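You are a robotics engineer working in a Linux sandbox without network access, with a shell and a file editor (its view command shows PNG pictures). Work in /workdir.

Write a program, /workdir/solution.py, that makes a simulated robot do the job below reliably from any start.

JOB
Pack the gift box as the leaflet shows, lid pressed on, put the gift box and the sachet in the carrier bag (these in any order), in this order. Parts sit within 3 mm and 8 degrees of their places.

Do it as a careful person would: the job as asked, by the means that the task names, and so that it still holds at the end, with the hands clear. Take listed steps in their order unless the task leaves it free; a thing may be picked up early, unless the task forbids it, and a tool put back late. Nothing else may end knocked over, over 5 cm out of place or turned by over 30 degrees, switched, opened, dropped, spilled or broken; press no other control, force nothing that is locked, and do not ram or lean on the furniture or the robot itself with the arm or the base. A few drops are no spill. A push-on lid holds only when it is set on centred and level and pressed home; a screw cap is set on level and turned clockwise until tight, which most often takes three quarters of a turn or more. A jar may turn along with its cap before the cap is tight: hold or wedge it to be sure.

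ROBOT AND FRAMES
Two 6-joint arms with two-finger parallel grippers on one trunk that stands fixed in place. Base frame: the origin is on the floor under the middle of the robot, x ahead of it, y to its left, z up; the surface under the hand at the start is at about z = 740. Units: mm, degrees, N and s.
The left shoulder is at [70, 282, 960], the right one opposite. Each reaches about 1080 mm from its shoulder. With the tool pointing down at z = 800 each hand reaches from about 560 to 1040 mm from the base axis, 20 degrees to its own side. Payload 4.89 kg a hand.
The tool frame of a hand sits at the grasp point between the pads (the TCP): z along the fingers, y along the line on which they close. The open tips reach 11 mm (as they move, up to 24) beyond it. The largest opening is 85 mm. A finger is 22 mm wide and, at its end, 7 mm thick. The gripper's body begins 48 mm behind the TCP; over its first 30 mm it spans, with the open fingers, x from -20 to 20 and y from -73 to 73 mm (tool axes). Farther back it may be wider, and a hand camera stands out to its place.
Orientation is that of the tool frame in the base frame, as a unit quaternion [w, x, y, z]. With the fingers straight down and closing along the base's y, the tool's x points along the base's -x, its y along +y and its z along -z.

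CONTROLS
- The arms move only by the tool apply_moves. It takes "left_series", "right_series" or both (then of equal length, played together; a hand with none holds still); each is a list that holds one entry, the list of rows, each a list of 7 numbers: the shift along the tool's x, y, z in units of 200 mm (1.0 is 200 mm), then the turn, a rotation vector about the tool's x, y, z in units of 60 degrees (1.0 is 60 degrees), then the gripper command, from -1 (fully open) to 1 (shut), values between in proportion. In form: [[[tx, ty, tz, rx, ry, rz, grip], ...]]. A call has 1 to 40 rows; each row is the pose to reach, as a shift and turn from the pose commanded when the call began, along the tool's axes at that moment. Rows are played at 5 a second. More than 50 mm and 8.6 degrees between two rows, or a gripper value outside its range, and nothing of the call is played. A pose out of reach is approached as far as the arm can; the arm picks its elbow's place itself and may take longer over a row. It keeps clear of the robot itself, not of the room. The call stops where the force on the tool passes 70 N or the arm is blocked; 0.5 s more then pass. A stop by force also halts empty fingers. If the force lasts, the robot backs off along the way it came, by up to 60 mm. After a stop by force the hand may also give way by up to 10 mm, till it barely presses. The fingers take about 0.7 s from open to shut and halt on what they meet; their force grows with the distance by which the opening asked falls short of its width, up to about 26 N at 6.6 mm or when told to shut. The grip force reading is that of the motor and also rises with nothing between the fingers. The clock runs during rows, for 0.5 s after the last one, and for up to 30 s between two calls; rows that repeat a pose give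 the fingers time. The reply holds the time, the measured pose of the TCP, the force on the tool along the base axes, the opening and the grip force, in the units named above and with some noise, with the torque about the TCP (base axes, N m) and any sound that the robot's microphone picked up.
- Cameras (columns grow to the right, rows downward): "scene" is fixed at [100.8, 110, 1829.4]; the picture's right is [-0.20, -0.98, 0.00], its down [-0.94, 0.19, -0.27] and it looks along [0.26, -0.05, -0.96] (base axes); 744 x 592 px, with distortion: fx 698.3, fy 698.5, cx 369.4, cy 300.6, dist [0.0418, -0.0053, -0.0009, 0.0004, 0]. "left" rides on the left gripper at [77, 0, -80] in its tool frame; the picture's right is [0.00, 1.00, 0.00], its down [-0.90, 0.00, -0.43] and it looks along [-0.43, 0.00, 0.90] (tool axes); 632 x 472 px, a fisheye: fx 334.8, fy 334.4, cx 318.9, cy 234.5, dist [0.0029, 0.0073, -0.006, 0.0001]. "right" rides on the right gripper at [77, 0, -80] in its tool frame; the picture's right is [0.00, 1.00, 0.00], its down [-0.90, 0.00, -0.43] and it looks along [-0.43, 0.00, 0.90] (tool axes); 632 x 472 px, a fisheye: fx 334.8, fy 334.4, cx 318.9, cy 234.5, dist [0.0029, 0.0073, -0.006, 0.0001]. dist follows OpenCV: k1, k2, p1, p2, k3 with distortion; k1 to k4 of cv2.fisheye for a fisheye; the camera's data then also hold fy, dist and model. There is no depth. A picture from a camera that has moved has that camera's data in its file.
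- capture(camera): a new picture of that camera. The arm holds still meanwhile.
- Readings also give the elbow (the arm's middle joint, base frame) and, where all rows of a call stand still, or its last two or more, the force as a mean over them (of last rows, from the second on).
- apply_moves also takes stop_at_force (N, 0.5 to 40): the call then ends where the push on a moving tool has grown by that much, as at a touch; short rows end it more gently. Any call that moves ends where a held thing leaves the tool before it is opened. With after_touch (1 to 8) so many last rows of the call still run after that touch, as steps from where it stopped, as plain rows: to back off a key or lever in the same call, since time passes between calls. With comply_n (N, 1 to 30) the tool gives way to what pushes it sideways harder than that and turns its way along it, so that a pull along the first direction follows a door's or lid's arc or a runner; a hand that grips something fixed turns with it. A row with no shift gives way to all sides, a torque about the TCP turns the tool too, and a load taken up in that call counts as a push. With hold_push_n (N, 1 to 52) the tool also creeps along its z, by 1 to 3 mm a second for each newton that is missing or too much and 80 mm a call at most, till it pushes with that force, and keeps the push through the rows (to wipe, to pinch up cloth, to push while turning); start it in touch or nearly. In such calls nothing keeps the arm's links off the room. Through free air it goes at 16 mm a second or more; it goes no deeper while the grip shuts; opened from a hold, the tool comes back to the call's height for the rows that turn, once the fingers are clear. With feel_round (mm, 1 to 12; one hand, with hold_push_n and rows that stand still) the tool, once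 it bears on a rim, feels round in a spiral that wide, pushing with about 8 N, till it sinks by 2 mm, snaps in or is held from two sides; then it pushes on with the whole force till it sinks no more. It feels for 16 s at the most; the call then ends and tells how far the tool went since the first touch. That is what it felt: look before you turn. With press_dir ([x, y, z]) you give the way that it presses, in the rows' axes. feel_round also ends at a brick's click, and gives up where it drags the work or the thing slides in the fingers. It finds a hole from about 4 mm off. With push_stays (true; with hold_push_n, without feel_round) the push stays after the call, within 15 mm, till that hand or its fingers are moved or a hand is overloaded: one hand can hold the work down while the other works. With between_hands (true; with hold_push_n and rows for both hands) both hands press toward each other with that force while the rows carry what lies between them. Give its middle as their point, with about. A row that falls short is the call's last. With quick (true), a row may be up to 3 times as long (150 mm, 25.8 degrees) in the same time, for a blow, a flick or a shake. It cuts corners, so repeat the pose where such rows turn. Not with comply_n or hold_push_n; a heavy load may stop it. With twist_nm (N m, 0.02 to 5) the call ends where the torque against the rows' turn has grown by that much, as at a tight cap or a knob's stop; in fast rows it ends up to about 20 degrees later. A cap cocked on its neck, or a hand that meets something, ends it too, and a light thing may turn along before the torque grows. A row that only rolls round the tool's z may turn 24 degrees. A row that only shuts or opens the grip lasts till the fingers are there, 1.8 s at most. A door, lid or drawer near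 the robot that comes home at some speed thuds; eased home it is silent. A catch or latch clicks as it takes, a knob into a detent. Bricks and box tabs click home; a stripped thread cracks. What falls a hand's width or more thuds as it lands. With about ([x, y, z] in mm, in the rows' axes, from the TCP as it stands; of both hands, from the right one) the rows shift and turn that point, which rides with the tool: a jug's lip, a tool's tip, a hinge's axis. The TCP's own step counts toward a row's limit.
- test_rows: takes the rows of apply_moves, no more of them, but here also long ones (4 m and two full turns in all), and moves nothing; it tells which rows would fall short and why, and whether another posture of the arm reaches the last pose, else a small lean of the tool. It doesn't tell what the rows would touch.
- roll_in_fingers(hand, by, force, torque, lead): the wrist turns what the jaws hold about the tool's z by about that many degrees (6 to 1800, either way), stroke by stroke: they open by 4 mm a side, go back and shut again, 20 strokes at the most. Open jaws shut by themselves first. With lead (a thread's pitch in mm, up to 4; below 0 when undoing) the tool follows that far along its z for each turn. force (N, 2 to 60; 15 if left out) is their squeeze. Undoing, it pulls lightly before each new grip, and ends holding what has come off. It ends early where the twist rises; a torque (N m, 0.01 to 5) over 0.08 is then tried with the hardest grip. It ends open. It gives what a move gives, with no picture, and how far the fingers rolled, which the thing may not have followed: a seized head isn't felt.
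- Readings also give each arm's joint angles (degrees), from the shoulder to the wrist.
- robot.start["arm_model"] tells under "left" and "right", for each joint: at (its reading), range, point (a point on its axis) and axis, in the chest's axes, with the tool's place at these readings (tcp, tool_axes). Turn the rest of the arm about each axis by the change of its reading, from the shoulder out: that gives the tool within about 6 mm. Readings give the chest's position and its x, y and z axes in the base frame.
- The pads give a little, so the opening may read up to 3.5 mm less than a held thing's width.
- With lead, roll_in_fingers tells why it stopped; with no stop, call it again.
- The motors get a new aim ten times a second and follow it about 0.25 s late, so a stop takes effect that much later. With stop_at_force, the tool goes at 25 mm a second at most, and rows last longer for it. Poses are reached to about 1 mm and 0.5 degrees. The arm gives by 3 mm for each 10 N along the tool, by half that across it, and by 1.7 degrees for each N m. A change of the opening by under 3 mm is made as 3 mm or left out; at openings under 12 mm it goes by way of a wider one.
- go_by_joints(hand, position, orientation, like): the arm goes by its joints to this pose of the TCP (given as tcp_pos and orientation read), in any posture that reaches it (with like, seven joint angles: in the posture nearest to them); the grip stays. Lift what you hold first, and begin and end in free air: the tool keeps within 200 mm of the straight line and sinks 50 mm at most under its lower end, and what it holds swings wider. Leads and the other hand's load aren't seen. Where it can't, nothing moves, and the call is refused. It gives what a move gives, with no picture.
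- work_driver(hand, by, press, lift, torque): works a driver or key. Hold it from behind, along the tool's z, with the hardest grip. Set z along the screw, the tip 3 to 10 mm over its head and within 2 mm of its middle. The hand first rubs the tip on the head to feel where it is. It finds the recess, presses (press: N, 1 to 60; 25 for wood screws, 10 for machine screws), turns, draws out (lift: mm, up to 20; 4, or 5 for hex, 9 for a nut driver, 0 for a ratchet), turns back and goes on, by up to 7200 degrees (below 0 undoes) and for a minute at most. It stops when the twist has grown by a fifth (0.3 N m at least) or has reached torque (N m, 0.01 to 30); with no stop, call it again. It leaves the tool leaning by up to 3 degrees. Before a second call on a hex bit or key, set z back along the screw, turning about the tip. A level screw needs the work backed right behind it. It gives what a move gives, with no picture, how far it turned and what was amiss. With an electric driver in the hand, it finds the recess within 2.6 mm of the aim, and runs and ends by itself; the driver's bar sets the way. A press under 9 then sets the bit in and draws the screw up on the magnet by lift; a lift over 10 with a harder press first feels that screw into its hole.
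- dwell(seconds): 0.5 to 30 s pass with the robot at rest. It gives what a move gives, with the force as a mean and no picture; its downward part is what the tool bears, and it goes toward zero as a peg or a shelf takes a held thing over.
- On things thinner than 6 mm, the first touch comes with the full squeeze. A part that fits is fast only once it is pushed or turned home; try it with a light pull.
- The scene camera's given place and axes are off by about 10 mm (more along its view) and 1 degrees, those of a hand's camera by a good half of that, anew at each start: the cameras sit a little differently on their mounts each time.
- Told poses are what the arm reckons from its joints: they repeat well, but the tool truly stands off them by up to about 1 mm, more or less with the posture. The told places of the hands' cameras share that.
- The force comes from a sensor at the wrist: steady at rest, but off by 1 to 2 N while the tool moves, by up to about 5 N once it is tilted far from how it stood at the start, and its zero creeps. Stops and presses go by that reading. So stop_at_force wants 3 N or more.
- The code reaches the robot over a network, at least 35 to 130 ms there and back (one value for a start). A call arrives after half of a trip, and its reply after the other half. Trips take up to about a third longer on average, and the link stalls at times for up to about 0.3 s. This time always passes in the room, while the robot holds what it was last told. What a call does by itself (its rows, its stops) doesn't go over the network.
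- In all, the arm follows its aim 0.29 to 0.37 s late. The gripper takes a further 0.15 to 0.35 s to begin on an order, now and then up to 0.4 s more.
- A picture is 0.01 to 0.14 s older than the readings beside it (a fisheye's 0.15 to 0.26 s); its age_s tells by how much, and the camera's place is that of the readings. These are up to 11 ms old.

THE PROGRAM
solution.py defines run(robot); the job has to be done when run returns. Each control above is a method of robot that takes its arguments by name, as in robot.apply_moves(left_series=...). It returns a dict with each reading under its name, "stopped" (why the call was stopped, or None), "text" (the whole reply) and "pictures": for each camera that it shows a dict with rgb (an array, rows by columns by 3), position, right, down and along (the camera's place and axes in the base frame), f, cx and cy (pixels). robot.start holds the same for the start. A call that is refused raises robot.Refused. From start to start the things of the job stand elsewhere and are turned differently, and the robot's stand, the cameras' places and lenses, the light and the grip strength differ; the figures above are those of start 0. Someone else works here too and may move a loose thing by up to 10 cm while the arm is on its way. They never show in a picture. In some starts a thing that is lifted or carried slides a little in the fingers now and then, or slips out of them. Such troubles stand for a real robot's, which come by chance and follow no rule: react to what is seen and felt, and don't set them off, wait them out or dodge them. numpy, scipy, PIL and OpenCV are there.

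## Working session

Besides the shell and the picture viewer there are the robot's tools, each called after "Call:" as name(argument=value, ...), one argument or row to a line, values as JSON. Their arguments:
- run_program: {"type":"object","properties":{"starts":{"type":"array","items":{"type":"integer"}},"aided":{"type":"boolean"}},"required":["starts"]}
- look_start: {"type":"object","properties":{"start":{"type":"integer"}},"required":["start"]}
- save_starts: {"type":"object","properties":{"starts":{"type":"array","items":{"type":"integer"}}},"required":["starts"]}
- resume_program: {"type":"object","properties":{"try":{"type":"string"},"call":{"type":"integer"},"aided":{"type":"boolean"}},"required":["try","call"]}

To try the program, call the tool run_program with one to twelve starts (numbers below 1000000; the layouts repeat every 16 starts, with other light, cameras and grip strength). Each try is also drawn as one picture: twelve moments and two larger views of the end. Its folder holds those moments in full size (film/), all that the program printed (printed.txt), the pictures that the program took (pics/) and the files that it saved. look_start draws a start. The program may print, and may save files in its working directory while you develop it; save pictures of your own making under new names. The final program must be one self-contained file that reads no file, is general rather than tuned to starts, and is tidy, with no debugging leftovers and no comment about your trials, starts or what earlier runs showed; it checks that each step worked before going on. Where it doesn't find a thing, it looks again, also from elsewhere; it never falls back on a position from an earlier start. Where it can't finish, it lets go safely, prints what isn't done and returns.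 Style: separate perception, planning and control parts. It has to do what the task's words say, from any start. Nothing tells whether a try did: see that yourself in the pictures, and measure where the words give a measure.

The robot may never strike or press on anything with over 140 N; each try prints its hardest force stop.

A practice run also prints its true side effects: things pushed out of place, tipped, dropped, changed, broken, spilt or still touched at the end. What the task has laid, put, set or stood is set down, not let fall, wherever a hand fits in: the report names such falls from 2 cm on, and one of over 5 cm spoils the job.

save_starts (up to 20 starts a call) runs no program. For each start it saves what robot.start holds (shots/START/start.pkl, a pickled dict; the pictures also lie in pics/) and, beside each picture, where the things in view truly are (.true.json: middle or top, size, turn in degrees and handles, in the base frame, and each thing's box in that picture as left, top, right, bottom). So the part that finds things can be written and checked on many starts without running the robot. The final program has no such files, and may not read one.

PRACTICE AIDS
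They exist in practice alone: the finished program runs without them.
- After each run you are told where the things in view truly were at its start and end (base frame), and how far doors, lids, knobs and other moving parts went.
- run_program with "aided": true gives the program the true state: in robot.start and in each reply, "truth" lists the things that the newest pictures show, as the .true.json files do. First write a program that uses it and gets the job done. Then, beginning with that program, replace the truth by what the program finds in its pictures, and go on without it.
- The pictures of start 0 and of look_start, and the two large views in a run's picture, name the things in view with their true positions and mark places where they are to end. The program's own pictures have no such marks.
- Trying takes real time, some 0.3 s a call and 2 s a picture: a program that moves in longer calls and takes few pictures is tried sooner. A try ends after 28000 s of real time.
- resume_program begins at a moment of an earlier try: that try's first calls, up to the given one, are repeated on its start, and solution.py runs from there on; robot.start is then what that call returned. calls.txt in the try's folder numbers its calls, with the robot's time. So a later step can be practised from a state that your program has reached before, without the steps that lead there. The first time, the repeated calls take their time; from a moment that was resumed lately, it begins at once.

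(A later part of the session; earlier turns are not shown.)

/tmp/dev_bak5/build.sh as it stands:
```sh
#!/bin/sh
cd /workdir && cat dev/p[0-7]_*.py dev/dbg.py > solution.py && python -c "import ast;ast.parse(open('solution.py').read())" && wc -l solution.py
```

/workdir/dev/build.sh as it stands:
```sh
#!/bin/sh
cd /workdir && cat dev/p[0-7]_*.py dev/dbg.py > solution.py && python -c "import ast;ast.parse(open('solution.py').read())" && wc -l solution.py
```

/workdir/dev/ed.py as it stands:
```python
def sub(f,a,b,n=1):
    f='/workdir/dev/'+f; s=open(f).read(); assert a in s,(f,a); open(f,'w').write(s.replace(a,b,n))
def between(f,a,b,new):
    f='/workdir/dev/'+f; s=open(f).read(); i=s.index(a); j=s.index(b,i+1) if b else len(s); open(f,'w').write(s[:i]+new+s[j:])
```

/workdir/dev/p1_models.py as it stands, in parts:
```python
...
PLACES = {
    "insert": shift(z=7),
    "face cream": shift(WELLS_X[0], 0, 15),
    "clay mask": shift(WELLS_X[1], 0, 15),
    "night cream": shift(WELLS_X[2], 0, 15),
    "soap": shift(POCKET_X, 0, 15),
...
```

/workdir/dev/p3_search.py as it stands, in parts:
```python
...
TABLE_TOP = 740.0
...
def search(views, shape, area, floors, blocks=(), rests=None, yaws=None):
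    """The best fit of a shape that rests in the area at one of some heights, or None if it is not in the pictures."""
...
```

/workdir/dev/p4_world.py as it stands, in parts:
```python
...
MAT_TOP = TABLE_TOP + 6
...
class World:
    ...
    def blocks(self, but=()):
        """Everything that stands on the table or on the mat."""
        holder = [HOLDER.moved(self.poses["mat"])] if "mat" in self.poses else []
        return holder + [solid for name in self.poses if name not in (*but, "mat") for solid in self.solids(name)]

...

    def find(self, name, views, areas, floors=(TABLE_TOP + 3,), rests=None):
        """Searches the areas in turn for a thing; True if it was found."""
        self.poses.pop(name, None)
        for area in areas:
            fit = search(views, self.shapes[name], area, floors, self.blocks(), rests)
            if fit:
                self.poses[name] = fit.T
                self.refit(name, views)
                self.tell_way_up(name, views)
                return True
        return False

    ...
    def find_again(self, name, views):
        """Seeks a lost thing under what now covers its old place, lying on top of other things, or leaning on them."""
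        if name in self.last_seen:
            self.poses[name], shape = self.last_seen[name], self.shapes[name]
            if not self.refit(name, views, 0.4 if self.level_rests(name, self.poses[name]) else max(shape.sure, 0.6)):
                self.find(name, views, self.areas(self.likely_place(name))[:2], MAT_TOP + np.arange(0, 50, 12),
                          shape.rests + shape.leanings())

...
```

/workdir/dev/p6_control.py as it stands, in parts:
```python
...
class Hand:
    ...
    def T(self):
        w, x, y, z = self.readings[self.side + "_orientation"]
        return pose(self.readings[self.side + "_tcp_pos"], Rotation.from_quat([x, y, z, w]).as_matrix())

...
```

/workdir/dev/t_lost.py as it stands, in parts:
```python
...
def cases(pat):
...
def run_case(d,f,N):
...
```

```bash
cd /workdir; cat dev/p1_models.py
```

```text
# ======================================================================================
# Models: the gripper and the things of the job
# ======================================================================================

CAMERA_MOUNT = shift(76.9, 0, -79.85) @ turn(Y, -25.46) @ turn(Z, 90)
WIDEST = 85.0


def tip_reach(opening):
    """How far the finger tips stand beyond the TCP; they swing forward as they shut."""
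    return float(np.sqrt(57.5 ** 2 - (opening / 2 - 5.7) ** 2) - 33.0)


def bar(a, b, half_x, half_thickness):
    """A link of the finger mechanism between two points given as (y, z)."""
    a, b = np.array([0, *a], float), np.array([0, *b], float)
    along = unit(b - a)
    frame = pose((a + b) / 2, np.column_stack([X, np.cross(along, X), along]))
    return Block(frame, np.array([half_x, half_thickness, np.linalg.norm(b - a) / 2 + half_thickness]))


def finger_blocks(opening):
    """The two fingers and their links in the tool frame, the pads first."""
    y, tip = opening / 2, tip_reach(opening)
    inner, outer = (y + 7.5, tip - 44.5), (y + 25.5, tip - 51.0)
    knuckle = (62.0 - max(0.0, 44.0 - opening) * 0.14, -66.0 - opening * 0.25)
    parts = [block((-11, y, tip - 38), (11, y + 7.5, tip)),
             block((-7, y + 7.5, tip - 38), (7, y + 14, tip - 11)),
             bar(inner, outer, 13.5, 6.5), bar(inner, (13.2, -77.5), 19.5, 6.5), bar(outer, knuckle, 13.5, 6.5),
             bar(knuckle, (30.6, -83.5), 13.5, 6.5)]
    return [side for part in parts for side in (part, part.moved(turn(Z, 180)))]


PALM = [block((-30, -38, -92), (30, 38, -64)), block((-40, -40, -190), (40, 40, -92))]
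CAMERA_HOUSING = [Block(CAMERA_MOUNT @ shift(z=-16), np.full(3, 18.0)), block((40, -12, -135), (85, 12, -105))]

# Colour keys: weights on white-balanced RGB that are higher on a thing than around it.
GOLD_KEY = np.array([0.6, 0.4, -1.0])
PINK_KEY = np.array([1.0, -1.0, 0.0])
COPPER_KEY = np.array([1.0, -0.5, -1.0])
GREEN_KEY = np.array([-0.4, 1.0, -0.6])
WHITE_KEY = np.array([0.0, 0.0, 0.6])
DARK_KEY = np.array([-0.2, -0.2, -0.2])
NO_KEY = np.zeros(3)

COLOURS = ["gold", "pink", "green", "brown", "copper", "white", "dark", "mat"]
OUTLINE, CORNER, MARK = 0, 1, 2


class Shape:
    """A rigid thing: sample points on its edges and coloured faces, and the room it takes.

    An OUTLINE edge shows only against the background, a CORNER also between two faces in view,
    and a MARK wherever its face is in view. rests lists the directions of the thing that may
    point up, each with the turn about the vertical after which the thing looks the same (0 if round).
    sure is the share of its edges that a search has to see.
    """

    def __init__(self, size, rests):
        self.size, self.rests = np.array(size, float), rests
        self.symmetries = [turn(Z, yaw) for yaw in range(0, 360, rests[0][1] or 15)]
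        self.solids = [block(-self.size / 2, self.size / 2)]
        self.blinds, self.sure = [], 0.55
        self.edges, self.paints, self.corners = np.zeros((0, 19)), np.zeros((0, 7)), np.zeros((0, 3))

    def line(self, a, b, face1, face2, kind, key=NO_KEY, out=None, step=2.5):
        a, b = np.asarray(a, float), np.asarray(b, float)
        count = max(1, int(np.linalg.norm(b - a) / step))
        out = unit(np.add(face1, face2)) if out is None else out
        rows = [[*(a + (b - a) * (k + 0.5) / count), *unit(b - a), *face1, *face2, *out, *key, kind]
                for k in range(count)]
        self.edges = np.vstack([self.edges, rows])

    def loop(self, ring, key=NO_KEY, step=2.5):
        """A closed line on a level face; the key is higher inside."""
        for a, b, side in sides_of(ring):
            self.line(a, b, Z, Z, MARK, key, side, step)

    def loft(self, rings, keys, step=2.5, creases=True):
        """A convex body through level rings, from the foot up; one key for each band."""
        rings = np.array(rings, float)
        self.corners = np.vstack([self.corners, *rings])
        after = np.roll(rings, -1, axis=1)
        sides = unit(np.cross(after[1:] - rings[:-1], rings[1:] - after[:-1]))
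        bands = [np.tile(-Z, (rings.shape[1], 1)), *sides, np.tile(Z, (rings.shape[1], 1))]
        for level, ring in enumerate(rings):
            key = keys[min(level, len(keys) - 1)]
            for k, point in enumerate(ring):
                edges = [(after[level, k], bands[level][k], bands[level + 1][k])]
                if level < len(sides):
                    edges.append((rings[level + 1, k], sides[level, k - 1], sides[level, k]))
                for end, face1, face2 in edges:
                    kind = CORNER if creases and face1 @ face2 < 0.5 else OUTLINE
                    self.line(point, end, face1, face2, kind, key, step=step)

    def paint(self, points, normals, colour):
        """Sample points that show the given colour."""
        points = np.asarray(points, float)
        rows = [points, np.broadcast_to(normals, points.shape), np.full((len(points), 1), COLOURS.index(colour))]
        self.paints = np.vstack([self.paints, np.hstack(rows)])

    def paint_cuboid(self, colour, step):
        inner = np.maximum(self.size / 2 - 2.5, 0)
        for axis, sign in itertools.product(range(3), (-1, 1)):
            spans = [np.unique(np.linspace(-h, h, int(2 * h / step) + 3)) for h in inner]
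            spans[axis] = [sign * self.size[axis] / 2]
            self.paint(list(itertools.product(*spans)), sign * np.eye(3)[axis], colour)

    def leanings(self):
        """Like rests, the directions that may point up when the thing leans on something."""
        if self.solids[0].round:
            tilts = [(0, tilt) for tilt in (22, 45, 68, 112, 135, 158)]
        elif self.size.max() > 100:
            tilts = [(0, tilt) for tilt in (15, 30, 45, 60, 75)] + [(90, 8), (90, 16)]
        else:
            tilts = list(itertools.product((0, 45, 90, 135), (25, 50, 75))) + [(45, 90), (135, 90)]
        return [((turn(Z, bearing) @ turn(X, tilt))[:3, 2], 360) for bearing, tilt in tilts]

    def lowest(self, T):
        return float(carry(T, self.corners)[:, 2].min())

    def resting(self, up, yaw, place):
        """The pose of the thing on a level place, with one of its directions pointing up."""
        T = turn(Z, yaw) @ raising(up)
        return pose(place) @ shift(z=-self.lowest(T)) @ T


def rectangle(length, width, z, x=0.0):
    return np.array([[x + a * length / 2, b * width / 2, z] for a, b in ((1, 1), (-1, 1), (-1, -1), (1, -1))])


def circle(radius, z, x=0.0, count=40):
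    t = np.arange(count) * 2 * np.pi / count
    return np.column_stack([x + radius * np.cos(t), radius * np.sin(t), np.full(count, z)])


def sides_of(ring):
    """Start, end and outward normal of each side of a level polygon."""
    return [(a, b, unit(np.cross(b - a, Z))) for a, b in zip(ring, np.roll(ring, -1, axis=0))]


def cuboid_shape(size, key, colour, rests, step, rounding=0.0, creases=True):
    shape = Shape(size, rests)
    length, width, height = shape.size - rounding
    shape.loft([rectangle(length, width, z) for z in (-height / 2, height / 2)], [key], step, creases)
    shape.paint_cuboid(colour, 4 * step)
    return shape


def pot_shape(colour, key):
    """A round pot with a gold cap that bears a disc of the pot's colour."""
    shape = Shape((34, 34, 40), [(Z, 0), (X, 360), (-Z, 0)])
    shape.solids[0].round = True
    cap_foot = 7.2
    shape.loft([circle(15.6, -19.8), circle(17, -18.4), circle(16.95, cap_foot), circle(16.8, 18.6),
                circle(15.6, 19.8)], [key, key, NO_KEY, NO_KEY], 1.5)
    shape.loop(circle(11.55, 20))
    for a, b, side in sides_of(circle(17, cap_foot)):
        shape.line(a, b, side, side, MARK, out=Z)
    for z in (-16, -9, -2, 3, 10.5, 16):
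        shape.paint(circle(17, z, count=12), circle(1, 0, count=12), "gold" if z > cap_foot else colour)
    shape.paint(np.vstack([circle(8, 20, count=10), circle(3.5, 20, count=4)]), Z, colour)
    shape.paint(circle(14.3, 20, count=16), Z, "gold")
    shape.paint(np.vstack([circle(13, -20, count=12), circle(6, -20, count=6)]), -Z, colour)
    return shape


def tag_shape():
    """A white card; in shadow its face may be darker than what lies beside it."""
    shape = cuboid_shape((34, 2, 40), WHITE_KEY, "white", [(Z, 180), (Y, 180), (X, 180)], 1.2, creases=False)
    shape.edges[np.abs(shape.edges[:, 5]) > 0.9, 15:18] = NO_KEY
    shape.sure = 0.7
    return shape


INSERT_SIZE = (175.6, 43.6, 24.0)
WELLS_X = (-65.85, -23.8, 18.3)
POCKET_X, SLOT_X = 54.0, 77.0
INSERT_TOP = 19.0


def add_holes(shape, z):
    for ring in [circle(17.8, z, x) for x in WELLS_X] + [rectangle(17.6, 33.6, z, POCKET_X)]:
        shape.loop(ring)
    shape.loop(rectangle(3.6, 35.6, z, SLOT_X), DARK_KEY / 2)


def insert_shape():
    shape = cuboid_shape(INSERT_SIZE, DARK_KEY, "dark", [(Z, 360), (X, 360), (Y, 360)], 3.0)
    add_holes(shape, INSERT_SIZE[2] / 2)
    return shape


def box_shape(packed=()):
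    """The open box, a white neck on a gold foot, with the named parts in their places."""
    shape = Shape((190, 58, 18), [(Z, 360 if packed else 180)])
    shape.corners = shape.solids[0].skin(1e3)
    for length, width, sign in [(183.4, 51.4, 1)] + [(177.2, 45.0, -1)] * (not packed):
        for a, b, side in sides_of(rectangle(length, width, 9)):
            shape.line(a, b, Z, sign * side, OUTLINE, WHITE_KEY, step=3.0)
    for ring, key in ((rectangle(183.4, 51.4, 1), WHITE_KEY), (rectangle(189.8, 57.6, -8.5), GOLD_KEY)):
        for a, b, side in sides_of(ring):
            shape.line(a, b, side, side, MARK, key, -Z, step=5.0)
    if not packed:
        along = np.linspace(-85, 85, 15)
        shape.paint([(x, y, 9) for x in along for y in (-24.2, 24.2)], Z, "white")
        shape.paint([(x, y, 9) for x in (-90.2, 90.2) for y in (-15, -5, 5, 15)], Z, "white")
        shape.paint([(0.85 * x, y, -5) for x in along for y in (-8, 8)], Z, "gold")
        return shape
    for a, b, side in sides_of(rectangle(*INSERT_SIZE[:2], INSERT_TOP)):
        shape.line(a, b, Z, side, CORNER, DARK_KEY)
    add_holes(shape, INSERT_TOP)
    shape.blinds = [SHAPES[name].solids[0].moved(PLACES[name]) for name in packed]
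    shape.solids += shape.blinds
    shape.blinds[0] = shape.blinds[0].moved(shift(z=-1.5))
    top = np.array([(x, y, INSERT_TOP) for x in np.linspace(-84, 84, 25) for y in (-18, -6, 6, 18)])
    for name, solid in zip(packed[1:], shape.blinds[1:]):
        top = top[solid.distance(top) > 3]
        for row in SHAPES[name].paints[SHAPES[name].paints[:, 5] > 0.9]:
            shape.paint(carry(PLACES[name] @ shift(z=1.5), [row[:3]]), Z, COLOURS[int(row[6])])
    shape.paint(top, Z, "dark")
    return shape


def rim_shape():
    """The inner edge of the lid's rim, which tells its open side."""
    shape = Shape((190, 58, 41), [(Z, 180)])
    for a, b, side in sides_of(rectangle(184, 52, -20.5)):
        shape.line(a, b, -Z, -Z, MARK, -WHITE_KEY, side, 3.5)
    return shape


def sachet_shape():
    """A stand-up pouch: a rounded foot with a white label, and a hollow shoulder that tapers to a flat seam."""
    shape = Shape((82, 34, 95), [(Z, 180), (unit((0, 1, -0.16)), 360)])
    t = (np.arange(28) + 0.5) * 2 * np.pi / 28
    section = np.column_stack([np.sign(f(t)) * np.abs(f(t)) ** 0.55 for f in (np.cos, np.sin)])
    profile = [(-47.5, 35, 15.8), (-35, 37.4, 16.3), (-20, 39, 14.8), (-6, 39.7, 13), (8, 40.2, 9.3), (20, 40.8, 4.5),
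               (30, 41, 1.1), (47.5, 41, 1.1)]
    rings = [np.column_stack([section * (a, b), np.full(len(t), z)]) for z, a, b in profile]
    shape.loft(rings, [COPPER_KEY], 3.0, creases=False)
    x, z, level = shape.edges[:, 0], shape.edges[:, 2], np.abs(shape.edges[:, 5]) < 0.01
    label, hollow = (np.abs(x) < 24) & (np.abs(z + 15) < 25), level & (np.abs(z - 25) < 10)
    shape.edges[label, 15:18] = NO_KEY
    shape.edges, shape.sure = shape.edges[~hollow], 0.45
    for lower, upper in zip(rings, rings[1:]):
        middle = ((lower + upper) / 2)[::2]
        shape.paint(middle, unit(middle * (0.2, 1, 0)) + 0.15 * Z, "copper")
    shape.paint(rings[0][::2] * (0.7, 0.6, 1), -Z, "copper")
    shape.solids = [block((-39, -17, -47.5), (39, 17, 5)), block((-41, -9, 5), (41, 9, 47.5))]
    return shape


BAG_RIM, HANDLE_TOP = 62.5, 171.5


def bag_shape():
    """The open carrier bag, with an upright handle on each long wall."""
    shape = Shape((238, 133, 2 * BAG_RIM), [(Z, 180)])
    shape.loft([rectangle(237, 130, -BAG_RIM), rectangle(238, 133.3, BAG_RIM)], [GOLD_KEY], 5.0, creases=False)
    for z in (-30, 10, 50):
        for a, b, _ in sides_of(rectangle(228, 123, z)):
            shape.paint(np.linspace(a, b, 7)[1:], Z, "gold")
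    shape.solids += [block((-55, y - 6, BAG_RIM), (55, y + 6, HANDLE_TOP)) for y in (-66, 66)]
    shape.sure = 0.45
    return shape


def mat_shape():
    shape = Shape((520, 260, 6), [(Z, 180)])
    shape.corners = shape.solids[0].skin(1e3)
    shape.sure = 0.3
    shape.loop(rectangle(520, 260, 3), DARK_KEY, 10.0)
    shape.paint([(x, y, 3) for x in np.linspace(-250, 250, 15) for y in np.linspace(-120, 120, 7)], Z, "mat")
    return shape


def leaflet_shape():
    """The white board with the leaflet, leaning back before a dark wall; its y runs up the page."""
    shape = Shape((420, 301, 4), [(turn(X, -60)[:3, 2], 360)])
    shape.corners = shape.solids[0].skin(1e3)
    shape.solids = [block((-210, -152, -20), (210, 152, 2))]
    shape.loop(rectangle(420, 301, 0), -DARK_KEY, 8.0)
    return shape


SHAPES = {
    "insert": insert_shape(),
    "face cream": pot_shape("white", NO_KEY),
    "clay mask": pot_shape("green", GREEN_KEY),
    "night cream": pot_shape("brown", PINK_KEY),
    "soap": cuboid_shape((16, 32, 40), PINK_KEY, "pink", [(Z, 180), (X, 180), (Y, 180)], 1.5, rounding=0.6),
    "tag": tag_shape(),
    "lid": cuboid_shape((190, 58, 41), GOLD_KEY, "gold", [(Z, 180), (X, 360), (Y, 360), (-Z, 180)], 3.5, rounding=0.2),
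    "lid's rim": rim_shape(),
    "box": box_shape(),
    "shut box": cuboid_shape((190, 58, 51), GOLD_KEY, "gold", [(Z, 180), (Y, 180)], 3.5, rounding=0.2),
    "sachet": sachet_shape(),
    "bag": bag_shape(),
    "mat": mat_shape(),
    "leaflet": leaflet_shape(),
}

# What the leaflet shows: the parts in their order, each with its place in the box.
PLACES = {
    "insert": shift(z=7),
    "face cream": shift(WELLS_X[0], 0, 15),
    "clay mask": shift(WELLS_X[1], 0, 15),
    "night cream": shift(WELLS_X[2], 0, 15),
    "soap": shift(POCKET_X, 0, 15),
    "tag": shift(SLOT_X, 0, 15) @ turn(Z, 90),
    "lid": shift(z=21.5),
}
```

```bash
cd /workdir; cat dev/p0_head.py
```

```text
"""Packs the gift box as its leaflet shows and puts the box and the sachet into the carrier bag.

The file has five parts: geometry, models of the things, perception, planning, control, and the
job that strings them together. Units are mm, degrees and N; a pose is a 4 x 4 matrix.
"""
import collections
import contextlib
import functools
import itertools
from dataclasses import dataclass, field

import cv2
import numpy as np
from scipy import ndimage
from scipy.spatial import ConvexHull
from scipy.spatial.transform import Rotation


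class Trouble(Exception):
    """A step did not work out; the job looks again and tries once more."""


class NoWay(Trouble):
    """The hand has no free way to a pose."""


# ======================================================================================
# Geometry
# ======================================================================================

X, Y, Z = np.eye(3)


def unit(v):
    v = np.asarray(v, float)
    return v / (np.linalg.norm(v, axis=-1, keepdims=True) + 1e-12)


def pose(p=(0, 0, 0), R=np.eye(3)):
    T = np.eye(4)
    T[:3, :3], T[:3, 3] = R, p
    return T


def shift(x=0.0, y=0.0, z=0.0):
    return pose((x, y, z))


def turn(axis, degrees):
    """A pure rotation about an axis through the origin."""
    return pose(R=cv2.Rodrigues(unit(axis) * np.radians(degrees))[0])


def twist(v):
    """The pose for three shifts and a rotation vector."""
    return pose(v[:3], cv2.Rodrigues(np.radians(np.asarray(v[3:6], float)))[0])


def rotation_vector(R):
    return Rotation.from_matrix(R[:3, :3]).as_rotvec(degrees=True)


def inverse(T):
    return pose(-T[:3, :3].T @ T[:3, 3], T[:3, :3].T)


def carry(T, points):
    return np.asarray(points, float) @ T[:3, :3].T + T[:3, 3]


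def angle(a, b):
    return float(np.degrees(np.arccos(np.clip(unit(a) @ unit(b), -1, 1))))


def wrap(degrees, period=360):
    return (degrees + period / 2) % period - period / 2


def heading(v):
    return float(np.degrees(np.arctan2(v[1], v[0])))


def apart(A, B):
    """Distance and angle between two poses."""
    return (float(np.linalg.norm(A[:3, 3] - B[:3, 3])),
            float(np.linalg.norm(rotation_vector(A[:3, :3].T @ B[:3, :3]))))


def raising(up):
    """The shortest turn that points the given direction upward."""
    return turn(np.cross(up, Z) + 1e-9 * X, angle(up, Z))


def levelled(T):
    return pose(T[:3, 3], raising(T[:3, 2])[:3, :3] @ T[:3, :3])


def tool_down(p, yaw=0.0, pitch=0.0):
    """A tool pose with the fingers down; at yaw 0 the camera is on the robot's side."""
    return pose(p) @ turn(Z, yaw) @ turn(Y, 180 + pitch)


def lean_and_yaw(T):
    """A tool's orientation as its lean from straight down (a rotation vector) and its yaw."""
    lean = unit(np.cross(-Z, T[:3, 2])) * angle(-Z, T[:3, 2])
    return lean, heading(-(twist([0, 0, 0, *-lean]) @ T)[:3, 0])


def orientation_path(start, end, spin=None):
    """Orientations between two tool poses as a function of 0..1, and the degrees on the way.

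    Of the two ways round the vertical, the one nearer to spin is taken.
    """
    (lean0, yaw0), (lean1, yaw1) = lean_and_yaw(start), lean_and_yaw(end)
    yawing = (spin or 0) + wrap(yaw1 - yaw0 - (spin or 0))

    def between(s):
        return (twist([0, 0, 0, *(lean0 + s * (lean1 - lean0))]) @ tool_down((0, 0, 0), yaw0 + s * yawing))[:3, :3]

    return between, abs(yawing) + np.linalg.norm(lean1 - lean0)


@dataclass
class Block:
    """An oriented cuboid, or a cylinder about its z: it hides things and is in a hand's way."""
    T: np.ndarray
    half: np.ndarray
    round: bool = False

    def moved(self, T):
        return Block(T @ self.T, self.half, self.round)

    def distance(self, points):
        """Signed distance of points from the block."""
        x, y, z = np.moveaxis(np.abs((points - self.T[:3, 3]) @ self.T[:3, :3]), -1, 0)
        across = [np.hypot(x, y) - self.half[0]] if self.round else [x - self.half[0], y - self.half[1]]
        beyond = np.array(across + [z - self.half[2]])
        return np.sqrt((np.maximum(beyond, 0) ** 2).sum(axis=0)) + np.minimum(beyond.max(axis=0), 0)

    def entry(self, eye, ways, margin):
        """After how many of its lengths each way from the eye meets the block, or infinity."""
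        origin = (eye - self.T[:3, 3]) @ self.T[:3, :3]
        ways = ways @ self.T[:3, :3] + 1e-9
        a, b = (-self.half - margin - origin) / ways, (self.half + margin - origin) / ways
        enter, leave = np.minimum(a, b), np.maximum(a, b)
        if self.round:
            square = ways[..., 0] ** 2 + ways[..., 1] ** 2
            nearest = -(ways[..., :2] @ origin[:2]) / square
            chord = nearest ** 2 + ((self.half[0] + margin) ** 2 - origin[:2] @ origin[:2]) / square
            chord = np.sqrt(np.maximum(chord, 0))[..., None]
            enter[..., :2], leave[..., :2] = nearest[..., None] - chord, nearest[..., None] + chord
        enter, leave = enter.max(axis=-1), leave.min(axis=-1)
        return np.where((enter < leave) & (leave > 0), enter, np.inf)

    def skin(self, step):
        """Points all over the surface."""
        axes = [np.linspace(-h, h, int(np.ceil(2 * h / step)) + 1) for h in self.half]
        grid = np.stack(np.meshgrid(*axes), -1).reshape(-1, 3)
        grid = grid[np.isclose(np.abs(grid), self.half).any(axis=1)]
        if self.round:
            grid[:, :2] /= np.maximum(1, np.linalg.norm(grid[:, :2], axis=1) / self.half[0])[:, None]
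        return carry(self.T, grid)


def rod(a, b, radius):
    """A cylinder between two points."""
    return Block(pose((a + b) / 2) @ inverse(raising(b - a)), np.array([radius, radius, np.linalg.norm(b - a) / 2]), True)


def block(low, high):
    low, high = np.asarray(low, float), np.asarray(high, float)
    return Block(pose((low + high) / 2), np.abs(high - low) / 2)
```

```bash
cd /workdir; mkdir -p dev/bak6; cp dev/p*.py dev/bak6/; python3 - <<'E'
exec(open('/workdir/dev/ed.py').read())
sub('p4_world.py','''    def find(self, name, views, areas, floors=(TABLE_TOP + 3,), rests=None):
        """Searches the areas in turn for a thing; True if it was found."""
        self.poses.pop(name, None)
        for area in areas:
            fit = search(views, self.shapes[name], area, floors, self.blocks(), rests)
''','''    def floors(self, name):
        """The heights at which a thing may rest: the table's and, for a lost part, those of the tops of the box."""
        solids = self.solids("box") if name in self.last_seen and name in PLACES else []
        return [TABLE_TOP + 3, *{round(solid.T[2, 3] + solid.half[2]) for solid in solids[:3]}]

    def find(self, name, views, areas, floors=None, rests=None):
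        """Searches the areas in turn for a thing; True if it was found."""
        self.poses.pop(name, None)
        for area in areas:
            fit = search(views, self.shapes[name], area, floors or self.floors(name), self.blocks(), rests)
''')
sub('p4_world.py','''MAT_TOP + np.arange(0, 50, 12),''','''range(int(MAT_TOP), 800, 12),''')
E
sh dev/build.sh; cat > /tmp/c5.py <<'E'
import sys
exec(open('/workdir/dev/t_lost.py').read().split("if __name__")[0])
want=[('024_start12','w313'),('024_start13','w306'),('024_start9','w407'),('024_start2','w428'),('031_start147','w331')]
part=int(sys.argv[1])
for k,(a,b) in enumerate(want):
    if k%2!=part: continue
    for d,f,N in cases(a):
        if f.startswith(b): print(a,b,run_case(d,f,N),flush=True)
E
(python3 /tmp/c5.py 0 > /tmp/o0 2>&1 & python3 /tmp/c5.py 1 > /tmp/o1 2>&1; wait); tail -n 5 /tmp/o0 /tmp/o1
```

```text
2428 solution.py
==> /tmp/o0 <==
024_start12 w313 ('soap', [523.0, -151.0, 782.0], 90, 1.7, 19)
024_start9 w407 ('soap', [473.0, 122.0, 782.0], 90, 1.1, 14)
031_start147 w331 ('tag', [578.0, -145.0, 794.0], 0, 1.5, 11)

==> /tmp/o1 <==
024_start13 w306 ('soap', [491.0, -98.0, 782.0], 90, 1.5, 12)
024_start2 w428 ('tag', [593.0, -96.0, 810.0], 3, 1.5, 12)
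```

```bash
cd /workdir; cp solution.py /tmp/sol_reg.py; cat dev/x_drop.py; cat dev/dropbuild.sh; head -20 dev/t_dump.py; (nohup python3 dev/t_lost.py "0[23][0-9]_*" 0 1 > /tmp/reg.txt 2>&1 &)
```

```text
import random as _rnd, os as _os
_DROPS = {DROPSPEC}
_plain_send = Hand._send
_STATE = {"job": None, "rows": 0, "load": None, "at": 0}
def _send_with_drops(self, rows, **options):
    job = _STATE["job"]; load = job and job.skills.load
    if load is not _STATE["load"]:
        _STATE.update(load=load, rows=0, at=_rnd.randint(*_DROPS[load.name][1:3]) if load and load.name in _DROPS else 0)
    moving = any(abs(v) > 1e-6 for r in rows for v in r[:6])
    if load and moving and load.name in _DROPS and _DROPS[load.name][0] > 0 and not options and load.grasp in job.planner.grasps(load.name)[:1]:
        spec = _DROPS[load.name]
        k = _STATE["at"] - _STATE["rows"]
        if len(spec) > 3:   # "near": drop at that distance from the goal
            w = job.world
            goal = (w.poses["box"] @ PLACES[load.name] if load.name in PLACES else w.poses["bag"] @ IN_BAG[load.name])[:2, 3] if ("box" if load.name in PLACES else "bag") in w.poses else np.zeros(2)
            ds = [np.linalg.norm((self.T @ twist(np.array([*np.multiply(r[:3], 200), *np.multiply(r[3:6], 60)])) @ load.T)[:2, 3] - goal) for r in rows]
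            k = next((i for i, d in enumerate(ds) if d < _STATE["at"]), 99)
        _STATE["rows"] += len(rows)
        if k < len(rows):
            k = max(k, 0)
            spec[0] -= 1
            wide = grip_for(min(self.opening + 16, 85))
            LOG(">>> DROP", load.name, "row", _STATE["at"])
            if len(spec) > 3:
                _plain_send(self, [list(r) for r in rows[:k + 1]])
            else:
                part = [list(r) for r in rows[:min(k + 4, 40)]]
                for r in part[k:]: r[6] = wide
                _plain_send(self, part)
            _plain_send(self, [[0.0] * 6 + [wide]] * 4)
            _plain_send(self, [[0.0] * 6 + [grip_for(self.asked)]] * 4)
            return "the held thing left the tool"
    return _plain_send(self, rows, **options)
Hand._send = _send_with_drops
def run(robot):
    job = _STATE["job"] = Job(robot)
    job.run()
#!/bin/sh
# dropbuild.sh '"insert": [1, 3, 30], ...'
cd /workdir && sed "s/DROPSPEC/$1/" dev/x_drop.py > /tmp/xd.py && cat dev/p[0-7]_*.py /tmp/xd.py dev/dbg.py > solution.py && python -c "import ast;ast.parse(open('solution.py').read())"
exec(open('/workdir/dev/lib.py').read())
def load_world(f):
    d=pickle.load(open(f,'rb')); w=World(); w.set_packed(d['packed']); w.poses=d['poses']; w.side_wall=d['side_wall']
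    return w,Planner(w),d
def why(w,pl,name):
    T0=w.poses[name]
    for side in SIDES:
        blocks=pl.obstacles(side,[name])
        for S in w.shapes[name].symmetries:
            for k,g in enumerate(pl.grasps(name)):
                tool=T0@S@g.T; lean=angle(tool[:3,2],-Z)
                if lean<63 and abs(tool[2,1])<0.4:
                    arm=posture(side,tool)
                    print(side,k,'w%.0f lean %.0f yaw %.0f'%(g.width,lean,lean_and_yaw(tool)[1]),'noarm' if arm is None else 'roll %.0f room %.1f'%(arm.roll,pl.grip_room(side,tool,g,blocks)))
def near(d,lo,hi): return sorted(n for n in (int(os.path.basename(f)[1:-4]) for f in glob.glob(d+'/v*.pkl')) if lo<=n<=hi)
def trace(w,name,V,area,floor=743):
    sh=w.shapes[name]; step = float(np.clip(sh.size.max() / 45, 3, 6)); B=w.blocks(but=[name])
    ev=Evidence(V,area,step,B)
    slack = [2 * step + 2] * 3 + [np.clip(500 / sh.size.max(), 1, 12)] * 2 + [15]
    reaches = np.geomspace(0.6 * step ** 2 + 1, 2.5, 4)
```

```bash
cd /workdir; cat dev/p6_control.py
```

```text
# ======================================================================================
# Control
# ======================================================================================

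def as_rows(base, poses, grip):
    """Rows for apply_moves or test_rows; the turns run on smoothly past half a turn."""
    rows, last = [], np.zeros(3)
    for T in poses:
        relative = inverse(base) @ T
        turning = rotation_vector(relative)
        last = min((turning, turning - 360 * unit(turning)), key=lambda v: np.linalg.norm(v - last))
        rows.append([*map(float, relative[:3, 3] / 200), *map(float, last / 60), grip])
    return rows


def grip_for(opening):
    return float(np.clip(1 - 2 * opening / WIDEST, -1, 1))


def readings_of(reply):
    return {key: value for key, value in reply.items() if key != "pictures"}


class Hand:
    """One arm with its gripper and its camera; both hands share the newest readings."""

    def __init__(self, robot, side, readings):
        self.robot, self.side, self.readings = robot, side, readings
        self.camera = Camera()
        self.asked = self.opening
        self.laden = False

    @property
    def T(self):
        w, x, y, z = self.readings[self.side + "_orientation"]
        return pose(self.readings[self.side + "_tcp_pos"], Rotation.from_quat([x, y, z, w]).as_matrix())

    @property
    def opening(self):
        return float(self.readings[self.side + "_opening"])

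    @property
    def squeeze(self):
        """The grip force on something between the fingers."""
        return float(self.readings[self.side + "_gripper_force"]) * (self.opening > 0.8)

    def gripping(self):
        return self.squeeze > 2.5

    def _send(self, rows, **options):
        """Plays rows; returns why they were stopped, if they were."""
        try:
            reply = self.robot.apply_moves(**{self.side + "_series": [rows]}, **options)
        except self.robot.Refused as refusal:
            raise Trouble(f"a move was refused: {refusal}") from refusal
        self.readings.update(readings_of(reply))
        self.readings["snapped"] |= "snap" in reply["text"]
        return reply["stopped"] or ""

    def _stand(self, rows, **options):
        self._send([[0.0] * 6 + [grip_for(self.asked)]] * rows, **options)

    def _play(self, poses, **options):
        """Goes through some poses; True if a force stopped the hand."""
        for _ in range(len(poses) + 5):
            base, count = self.T, 1
            while count < min(40, len(poses)) and apart(base, poses[count])[1] < 150:
                count += 1
            stopped = self._send(as_rows(base, poses[:count], grip_for(self.asked)), **options)
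            if "left the tool" in stopped:
                if self.laden and not self.tighten(3.0):
                    raise Trouble("what the hand held has slipped out")
                count = int(np.argmin([sum(apart(self.T, T)) for T in poses[:count]]))
            elif stopped:
                return True
            elif apart(self.T, poses[count - 1])[0] > 12:
                break
            poses = poses[count:]
            if not poses:
                return False
        raise Trouble("the arm fell short of its aim")

    def in_reach(self, path):
        rows = as_rows(self.T, path, grip_for(self.asked))
        try:
            reply = self.robot.test_rows(**{self.side + "_series": [rows[::-(len(rows) // 40 + 1)][::-1]]})
        except self.robot.Refused:
            return False
        return "every row is in reach" in reply["text"]

    def follow(self, path):
        """Moves through free air."""
        if self._play(path + path[-1:]):
            raise Trouble("the arm met something on its way")

    def glide(self, T, step=20.0):
        self.follow(path_through(self.side, [self.T, T], step))

    def feel(self, T, force, step=2.0):
        """Goes slowly to T, or till something pushes back with that force; returns the way left."""
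        start = self.T
        between, degrees = orientation_path(start, T)
        count = int(np.ceil(max(apart(start, T)[0] / step, degrees / 3, 1)))
        line = [pose(start[:3, 3] + s * (T - start)[:3, 3], between(s)) for s in np.arange(1, count + 1) / count]
        self._play(line + [T], stop_at_force=force)
        return apart(self.T, T)[0]

    def feel_round(self):
        """Slides what bears on a rim round in a small spiral till it sinks in."""
        self._stand(4, hold_push_n=6, feel_round=4)

    def press(self, force):
        """Pushes along the fingers for a moment."""
        self._stand(10, hold_push_n=force)

    def slide(self, way, force):
        """Goes sideways and keeps up a push along the fingers."""
        self._play(eased(self.T, shift(*way) @ self.T, 4), hold_push_n=force)

    def fingers(self, opening):
        """Sets the opening, and waits till the fingers are there or have closed on something."""
        closing, rows = opening < self.opening, 2 * (opening != self.asked)
        self.asked, self.laden = opening, False
        for _ in range(3):
            if rows:
                self._stand(rows)
            if abs(self.opening - opening) < 3 or closing and self.gripping():
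                return
            rows = 3

    def tighten(self, force):
        """Closes a little further if the grip is weaker than that; True if something is held."""
        for _ in range(2):
            if self.squeeze < force and self.asked > 0:
                self.fingers(max(self.asked - 3, 0))
        self.laden = self.gripping()
        return self.laden

    def look(self):
        picture = self.robot.capture(camera=self.side)["pictures"][self.side]
        return View(picture, self.camera, self.T[:3, 3], self.opening)


@dataclass
class Load:
    """What the working hand holds, with its pose in the tool frame."""
    name: str
    grasp: Grasp
    T: np.ndarray


CLEAR_OF_BAG = 1010.0


class Skills:
    """Looking, taking and putting down with one hand at a time, while the other is parked."""

    def __init__(self, robot, world):
        self.readings = readings_of(robot.start) | {"snapped": False}
        self.hands = {side: Hand(robot, side, self.readings) for side in SIDES}
        self.hand = self.hands["left"]
        self.world, self.planner = world, Planner(world)
        self.load = None

    # ---- Moving

    def leave_start(self):
        """Brings both hands down, clear of the shelf, and out to their sides."""
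        for side, hand in self.hands.items():
            x, y, _ = hand.T[:3, 3]
            hand.follow(path_through(side, [hand.T, tool_down((min(x, 360), y, 1060)), self.planner.parking(side)], 45))

    def load_blocks(self, tool=np.eye(4)):
        return [solid.moved(tool @ self.load.T) for solid in self.world.shapes[self.load.name].solids] if self.load else []

    def travel(self, T):
        hand = self.hand
        routes = self.planner.routes(hand.side, hand.T, T, hand.opening, self.load_blocks())
        for stops in itertools.islice(routes, 8):
            path = path_through(hand.side, stops, 32 if self.load else 45)
            if hand.in_reach(path):
                hand.follow(path)
                self.check_load()
                return
        LOG("no way from", hand.T[:3, 3], lean_and_yaw(hand.T), "to", T[:3, 3], lean_and_yaw(T))
        raise NoWay(f"there is no free way for the {hand.side} hand")

    def travel_to_any(self, poses, room):
        """Goes to the first of some poses that has so much room and a free way; returns it."""
        hand = self.hand
        blocks, skin = self.planner.obstacles(hand.side), skin_of(self.load_blocks())
        for T in poses:
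            if clearance(hand.side, T, hand.opening, blocks, skin) > room:
                with contextlib.suppress(NoWay):
                    self.travel(T)
                    return T
        raise NoWay(f"there is no free way for the {hand.side} hand")

    def reaches(self, T):
        """Whether the robot itself finds that the working hand can come down to a pose."""
        above = shift(z=90) @ T
        return self.hand.in_reach(path_through(self.hand.side, [self.hand.T, above, T], 60))

    def park(self):
        self.travel(self.planner.parking(self.hand.side))

    def use(self, side):
        if side != self.hand.side:
            self.park()
            self.hand = self.hands[side]

    def leave_bag(self):
        """Rises straight up between the handles; empty fingers shut, so as not to catch them."""
        if not self.load:
            self.hand.fingers(0)
        self.hand.glide(at_height(self.hand.T, CLEAR_OF_BAG), 15)

    def back_off(self):
        """After trouble: notes whether the load is still there, and draws the hand out of contact."""
        hand, world = self.hand, self.world
        if self.load and not self.holding():
            world.last_seen[self.load.name] = hand.T @ self.load.T
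            self.load = None
        if not self.load and hand.gripping():
            hand.fingers(hand.opening + 10)
        if hand.T[2, 3] < SAFE_HEIGHT:
            hand.feel(shift(z=32) @ hand.T if self.load else hand.T @ shift(z=-32), 8, 5)
        if hand.T[2, 3] < CLEAR_OF_BAG and world.over_bag(hand.T[:3, 3]):
            self.leave_bag()

    # ---- Looking

    def look_from(self, sights):
        """Views of targets, given with yaw, pitch and distance, as far as the hand has room."""
        views = []
        for sight in sights:
            T = self.planner.viewpoint(self.hand.side, *sight, self.load_blocks())
            if T is not None:
                with contextlib.suppress(NoWay):
                    self.travel(T)
                    views.append(self.look())
        return views

    def look(self):
        view = self.hand.look()
        view.load = self.load_blocks(view.tool)
        return view

    def look_aside(self, target, tool):
        """One view of a target from across the direction of a tool pose."""
        yaw, now = lean_and_yaw(tool)[1], lean_and_yaw(self.hand.T)[1]
        for swing, pitch in itertools.product((90, 55), (-15, 15)):
            for side_yaw in sorted((wrap(yaw + swing), wrap(yaw - swing)), key=lambda a: abs(a - now)):
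                views = self.look_from([(target, side_yaw, pitch, 200)])
                if views:
                    return views
        return []

    def measure(self, name, views):
        """Makes a thing's pose exact from some views, if the last of them still shows it there."""
        if not self.world.refit(name, views) or self.world.gone(name, views[-1]):
            self.lose(name)

    def lose(self, name):
        self.world.forget(name)
        raise Trouble(f"the {name} is not where it was")

    def measure_load(self, view):
        """Sees how the load sits between the fingers; False if it is not made out."""
        load = self.load
        if load.grasp.blind:
            return False
        view.load = []
        fit = fit_held(view, self.world.shapes[load.name], load.T)
        LOG(load.name, "in hand", pose_error(inverse(view.tool) @ fit.T, load.T), "s %.2f" % fit.support, fit.count)
        if fit.support > 0.4:
            load.T = inverse(view.tool) @ fit.T
        view.load = self.load_blocks(view.tool)
        return fit.support > 0.4

    # ---- Taking and putting down

    def holding(self):
        grasp = self.load.grasp
        return self.hand.gripping() and grasp.width - grasp.give < self.hand.opening < grasp.width + 4

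    def check_load(self):
        if self.load and not (self.hand.tighten(3.0) and self.holding()):
            raise Trouble(f"the {self.load.name} is not in the hand")

    def pick(self, name, transfer):
        world, grasp = self.world, transfer.grasp
        world.poses[name] = transfer.start
        self.use(transfer.side)
        hand = self.hand
        views = self.look_aside(transfer.start[:3, 3], transfer.start @ grasp.T)
        if views:
            self.measure(name, views)
        hand.fingers(grasp.opening)
        for move, distance in ((self.travel, HOVER), (hand.glide, 30)):
            move(world.poses[name] @ grasp.T @ shift(z=-distance))
            views.append(self.look())
            self.measure(name, views)
            if self.planner.grip_room(hand.side, world.poses[name] @ grasp.T, grasp, self.planner.obstacles(hand.side, [name])) < 0:
                raise Trouble(f"there is no room to take the {name} this way")
        if hand.feel(world.poses[name] @ grasp.T, 6, 4) > 3.5:
            raise Trouble(f"the fingers met something on their way round the {name}")
        hand.fingers(grasp.squeeze)
        hand.tighten(grasp.force)
        wanted = inverse(grasp.T)
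        error = pose_error(inverse(hand.T) @ world.poses[name], wanted) * (1, 0, 1, 0, 1, 0)
        self.load = Load(name, grasp, nudged(wanted, error))
        world.forget(name)
        if not self.holding():
            self.load = None
            hand.fingers(grasp.opening)
            raise Trouble(f"the fingers did not get hold of the {name}")
        hand.glide(shift(z=25) @ hand.T, 10)
        LOG(name, "lifted, error", error)
        self.check_load()

    def let_go(self, retreat=55.0):
        """Opens the fingers and draws back along them."""
        hand, load = self.hand, self.load
        self.load = None
        self.world.last_seen[load.name] = hand.T @ load.T
        hand.fingers(load.grasp.release)
        hand.glide(hand.T @ shift(z=-retreat), 12)

    def press_down(self, point, forces):
        """Presses on a point with the shut finger tips, harder till it snaps; returns how high it stayed."""
        hand = self.hand
        homes = [tool_down(point + tip_reach(0) * Z, yaw) for yaw in (lean_and_yaw(hand.T)[1], 0, 90, -90)]
        home = shift(z=-30) @ self.travel_to_any([shift(z=30) @ T for T in homes], 5)
        hand.fingers(0)
        hand.glide(shift(z=16) @ home)
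        hand.feel(shift(z=-3) @ home, 4)
        for force in forces:
            if force == forces[0] or not self.readings["snapped"]:
                hand.press(force)
        height = hand.T[2, 3] - home[2, 3]
        hand.glide(shift(z=50) @ home)
        return height

    def drag(self, name):
        """Slides a thing clear under the shut finger tips; where it then lies has to be seen anew."""
        drags = self.planner.drags(name)
        if not drags:
            raise Trouble(f"there is no way to slide the {name} clear")
        side, tool, way = drags[0]
        self.use(side)
        hand, world = self.hand, self.world
        hand.fingers(0)
        self.travel(shift(z=30) @ tool)
        hand.feel(shift(z=-42) @ tool, 3, 4)
        hand.slide(way, 3)
        hand.glide(shift(*way[:2], 30) @ tool, 10)
        world.poses[name] = shift(*way) @ world.poses[name]
        world.forget(name)

    def set_down(self, place):
        """Stands the load on a free place of the mat."""
        hand, name = self.hand, self.load.name
        self.travel(shift(z=SLIDE + 8) @ place @ inverse(self.load.T))
        doubt = 0 if self.measure_load(self.look()) else SLIDE
        hand.glide(shift(z=10 + doubt) @ place @ inverse(self.load.T))
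        if hand.feel(shift(z=-15) @ place @ inverse(self.load.T), 3.5) > 25 + doubt:
            raise Trouble(f"something is in the way of the {name}")
        self.let_go()
        self.world.poses[name] = place
```

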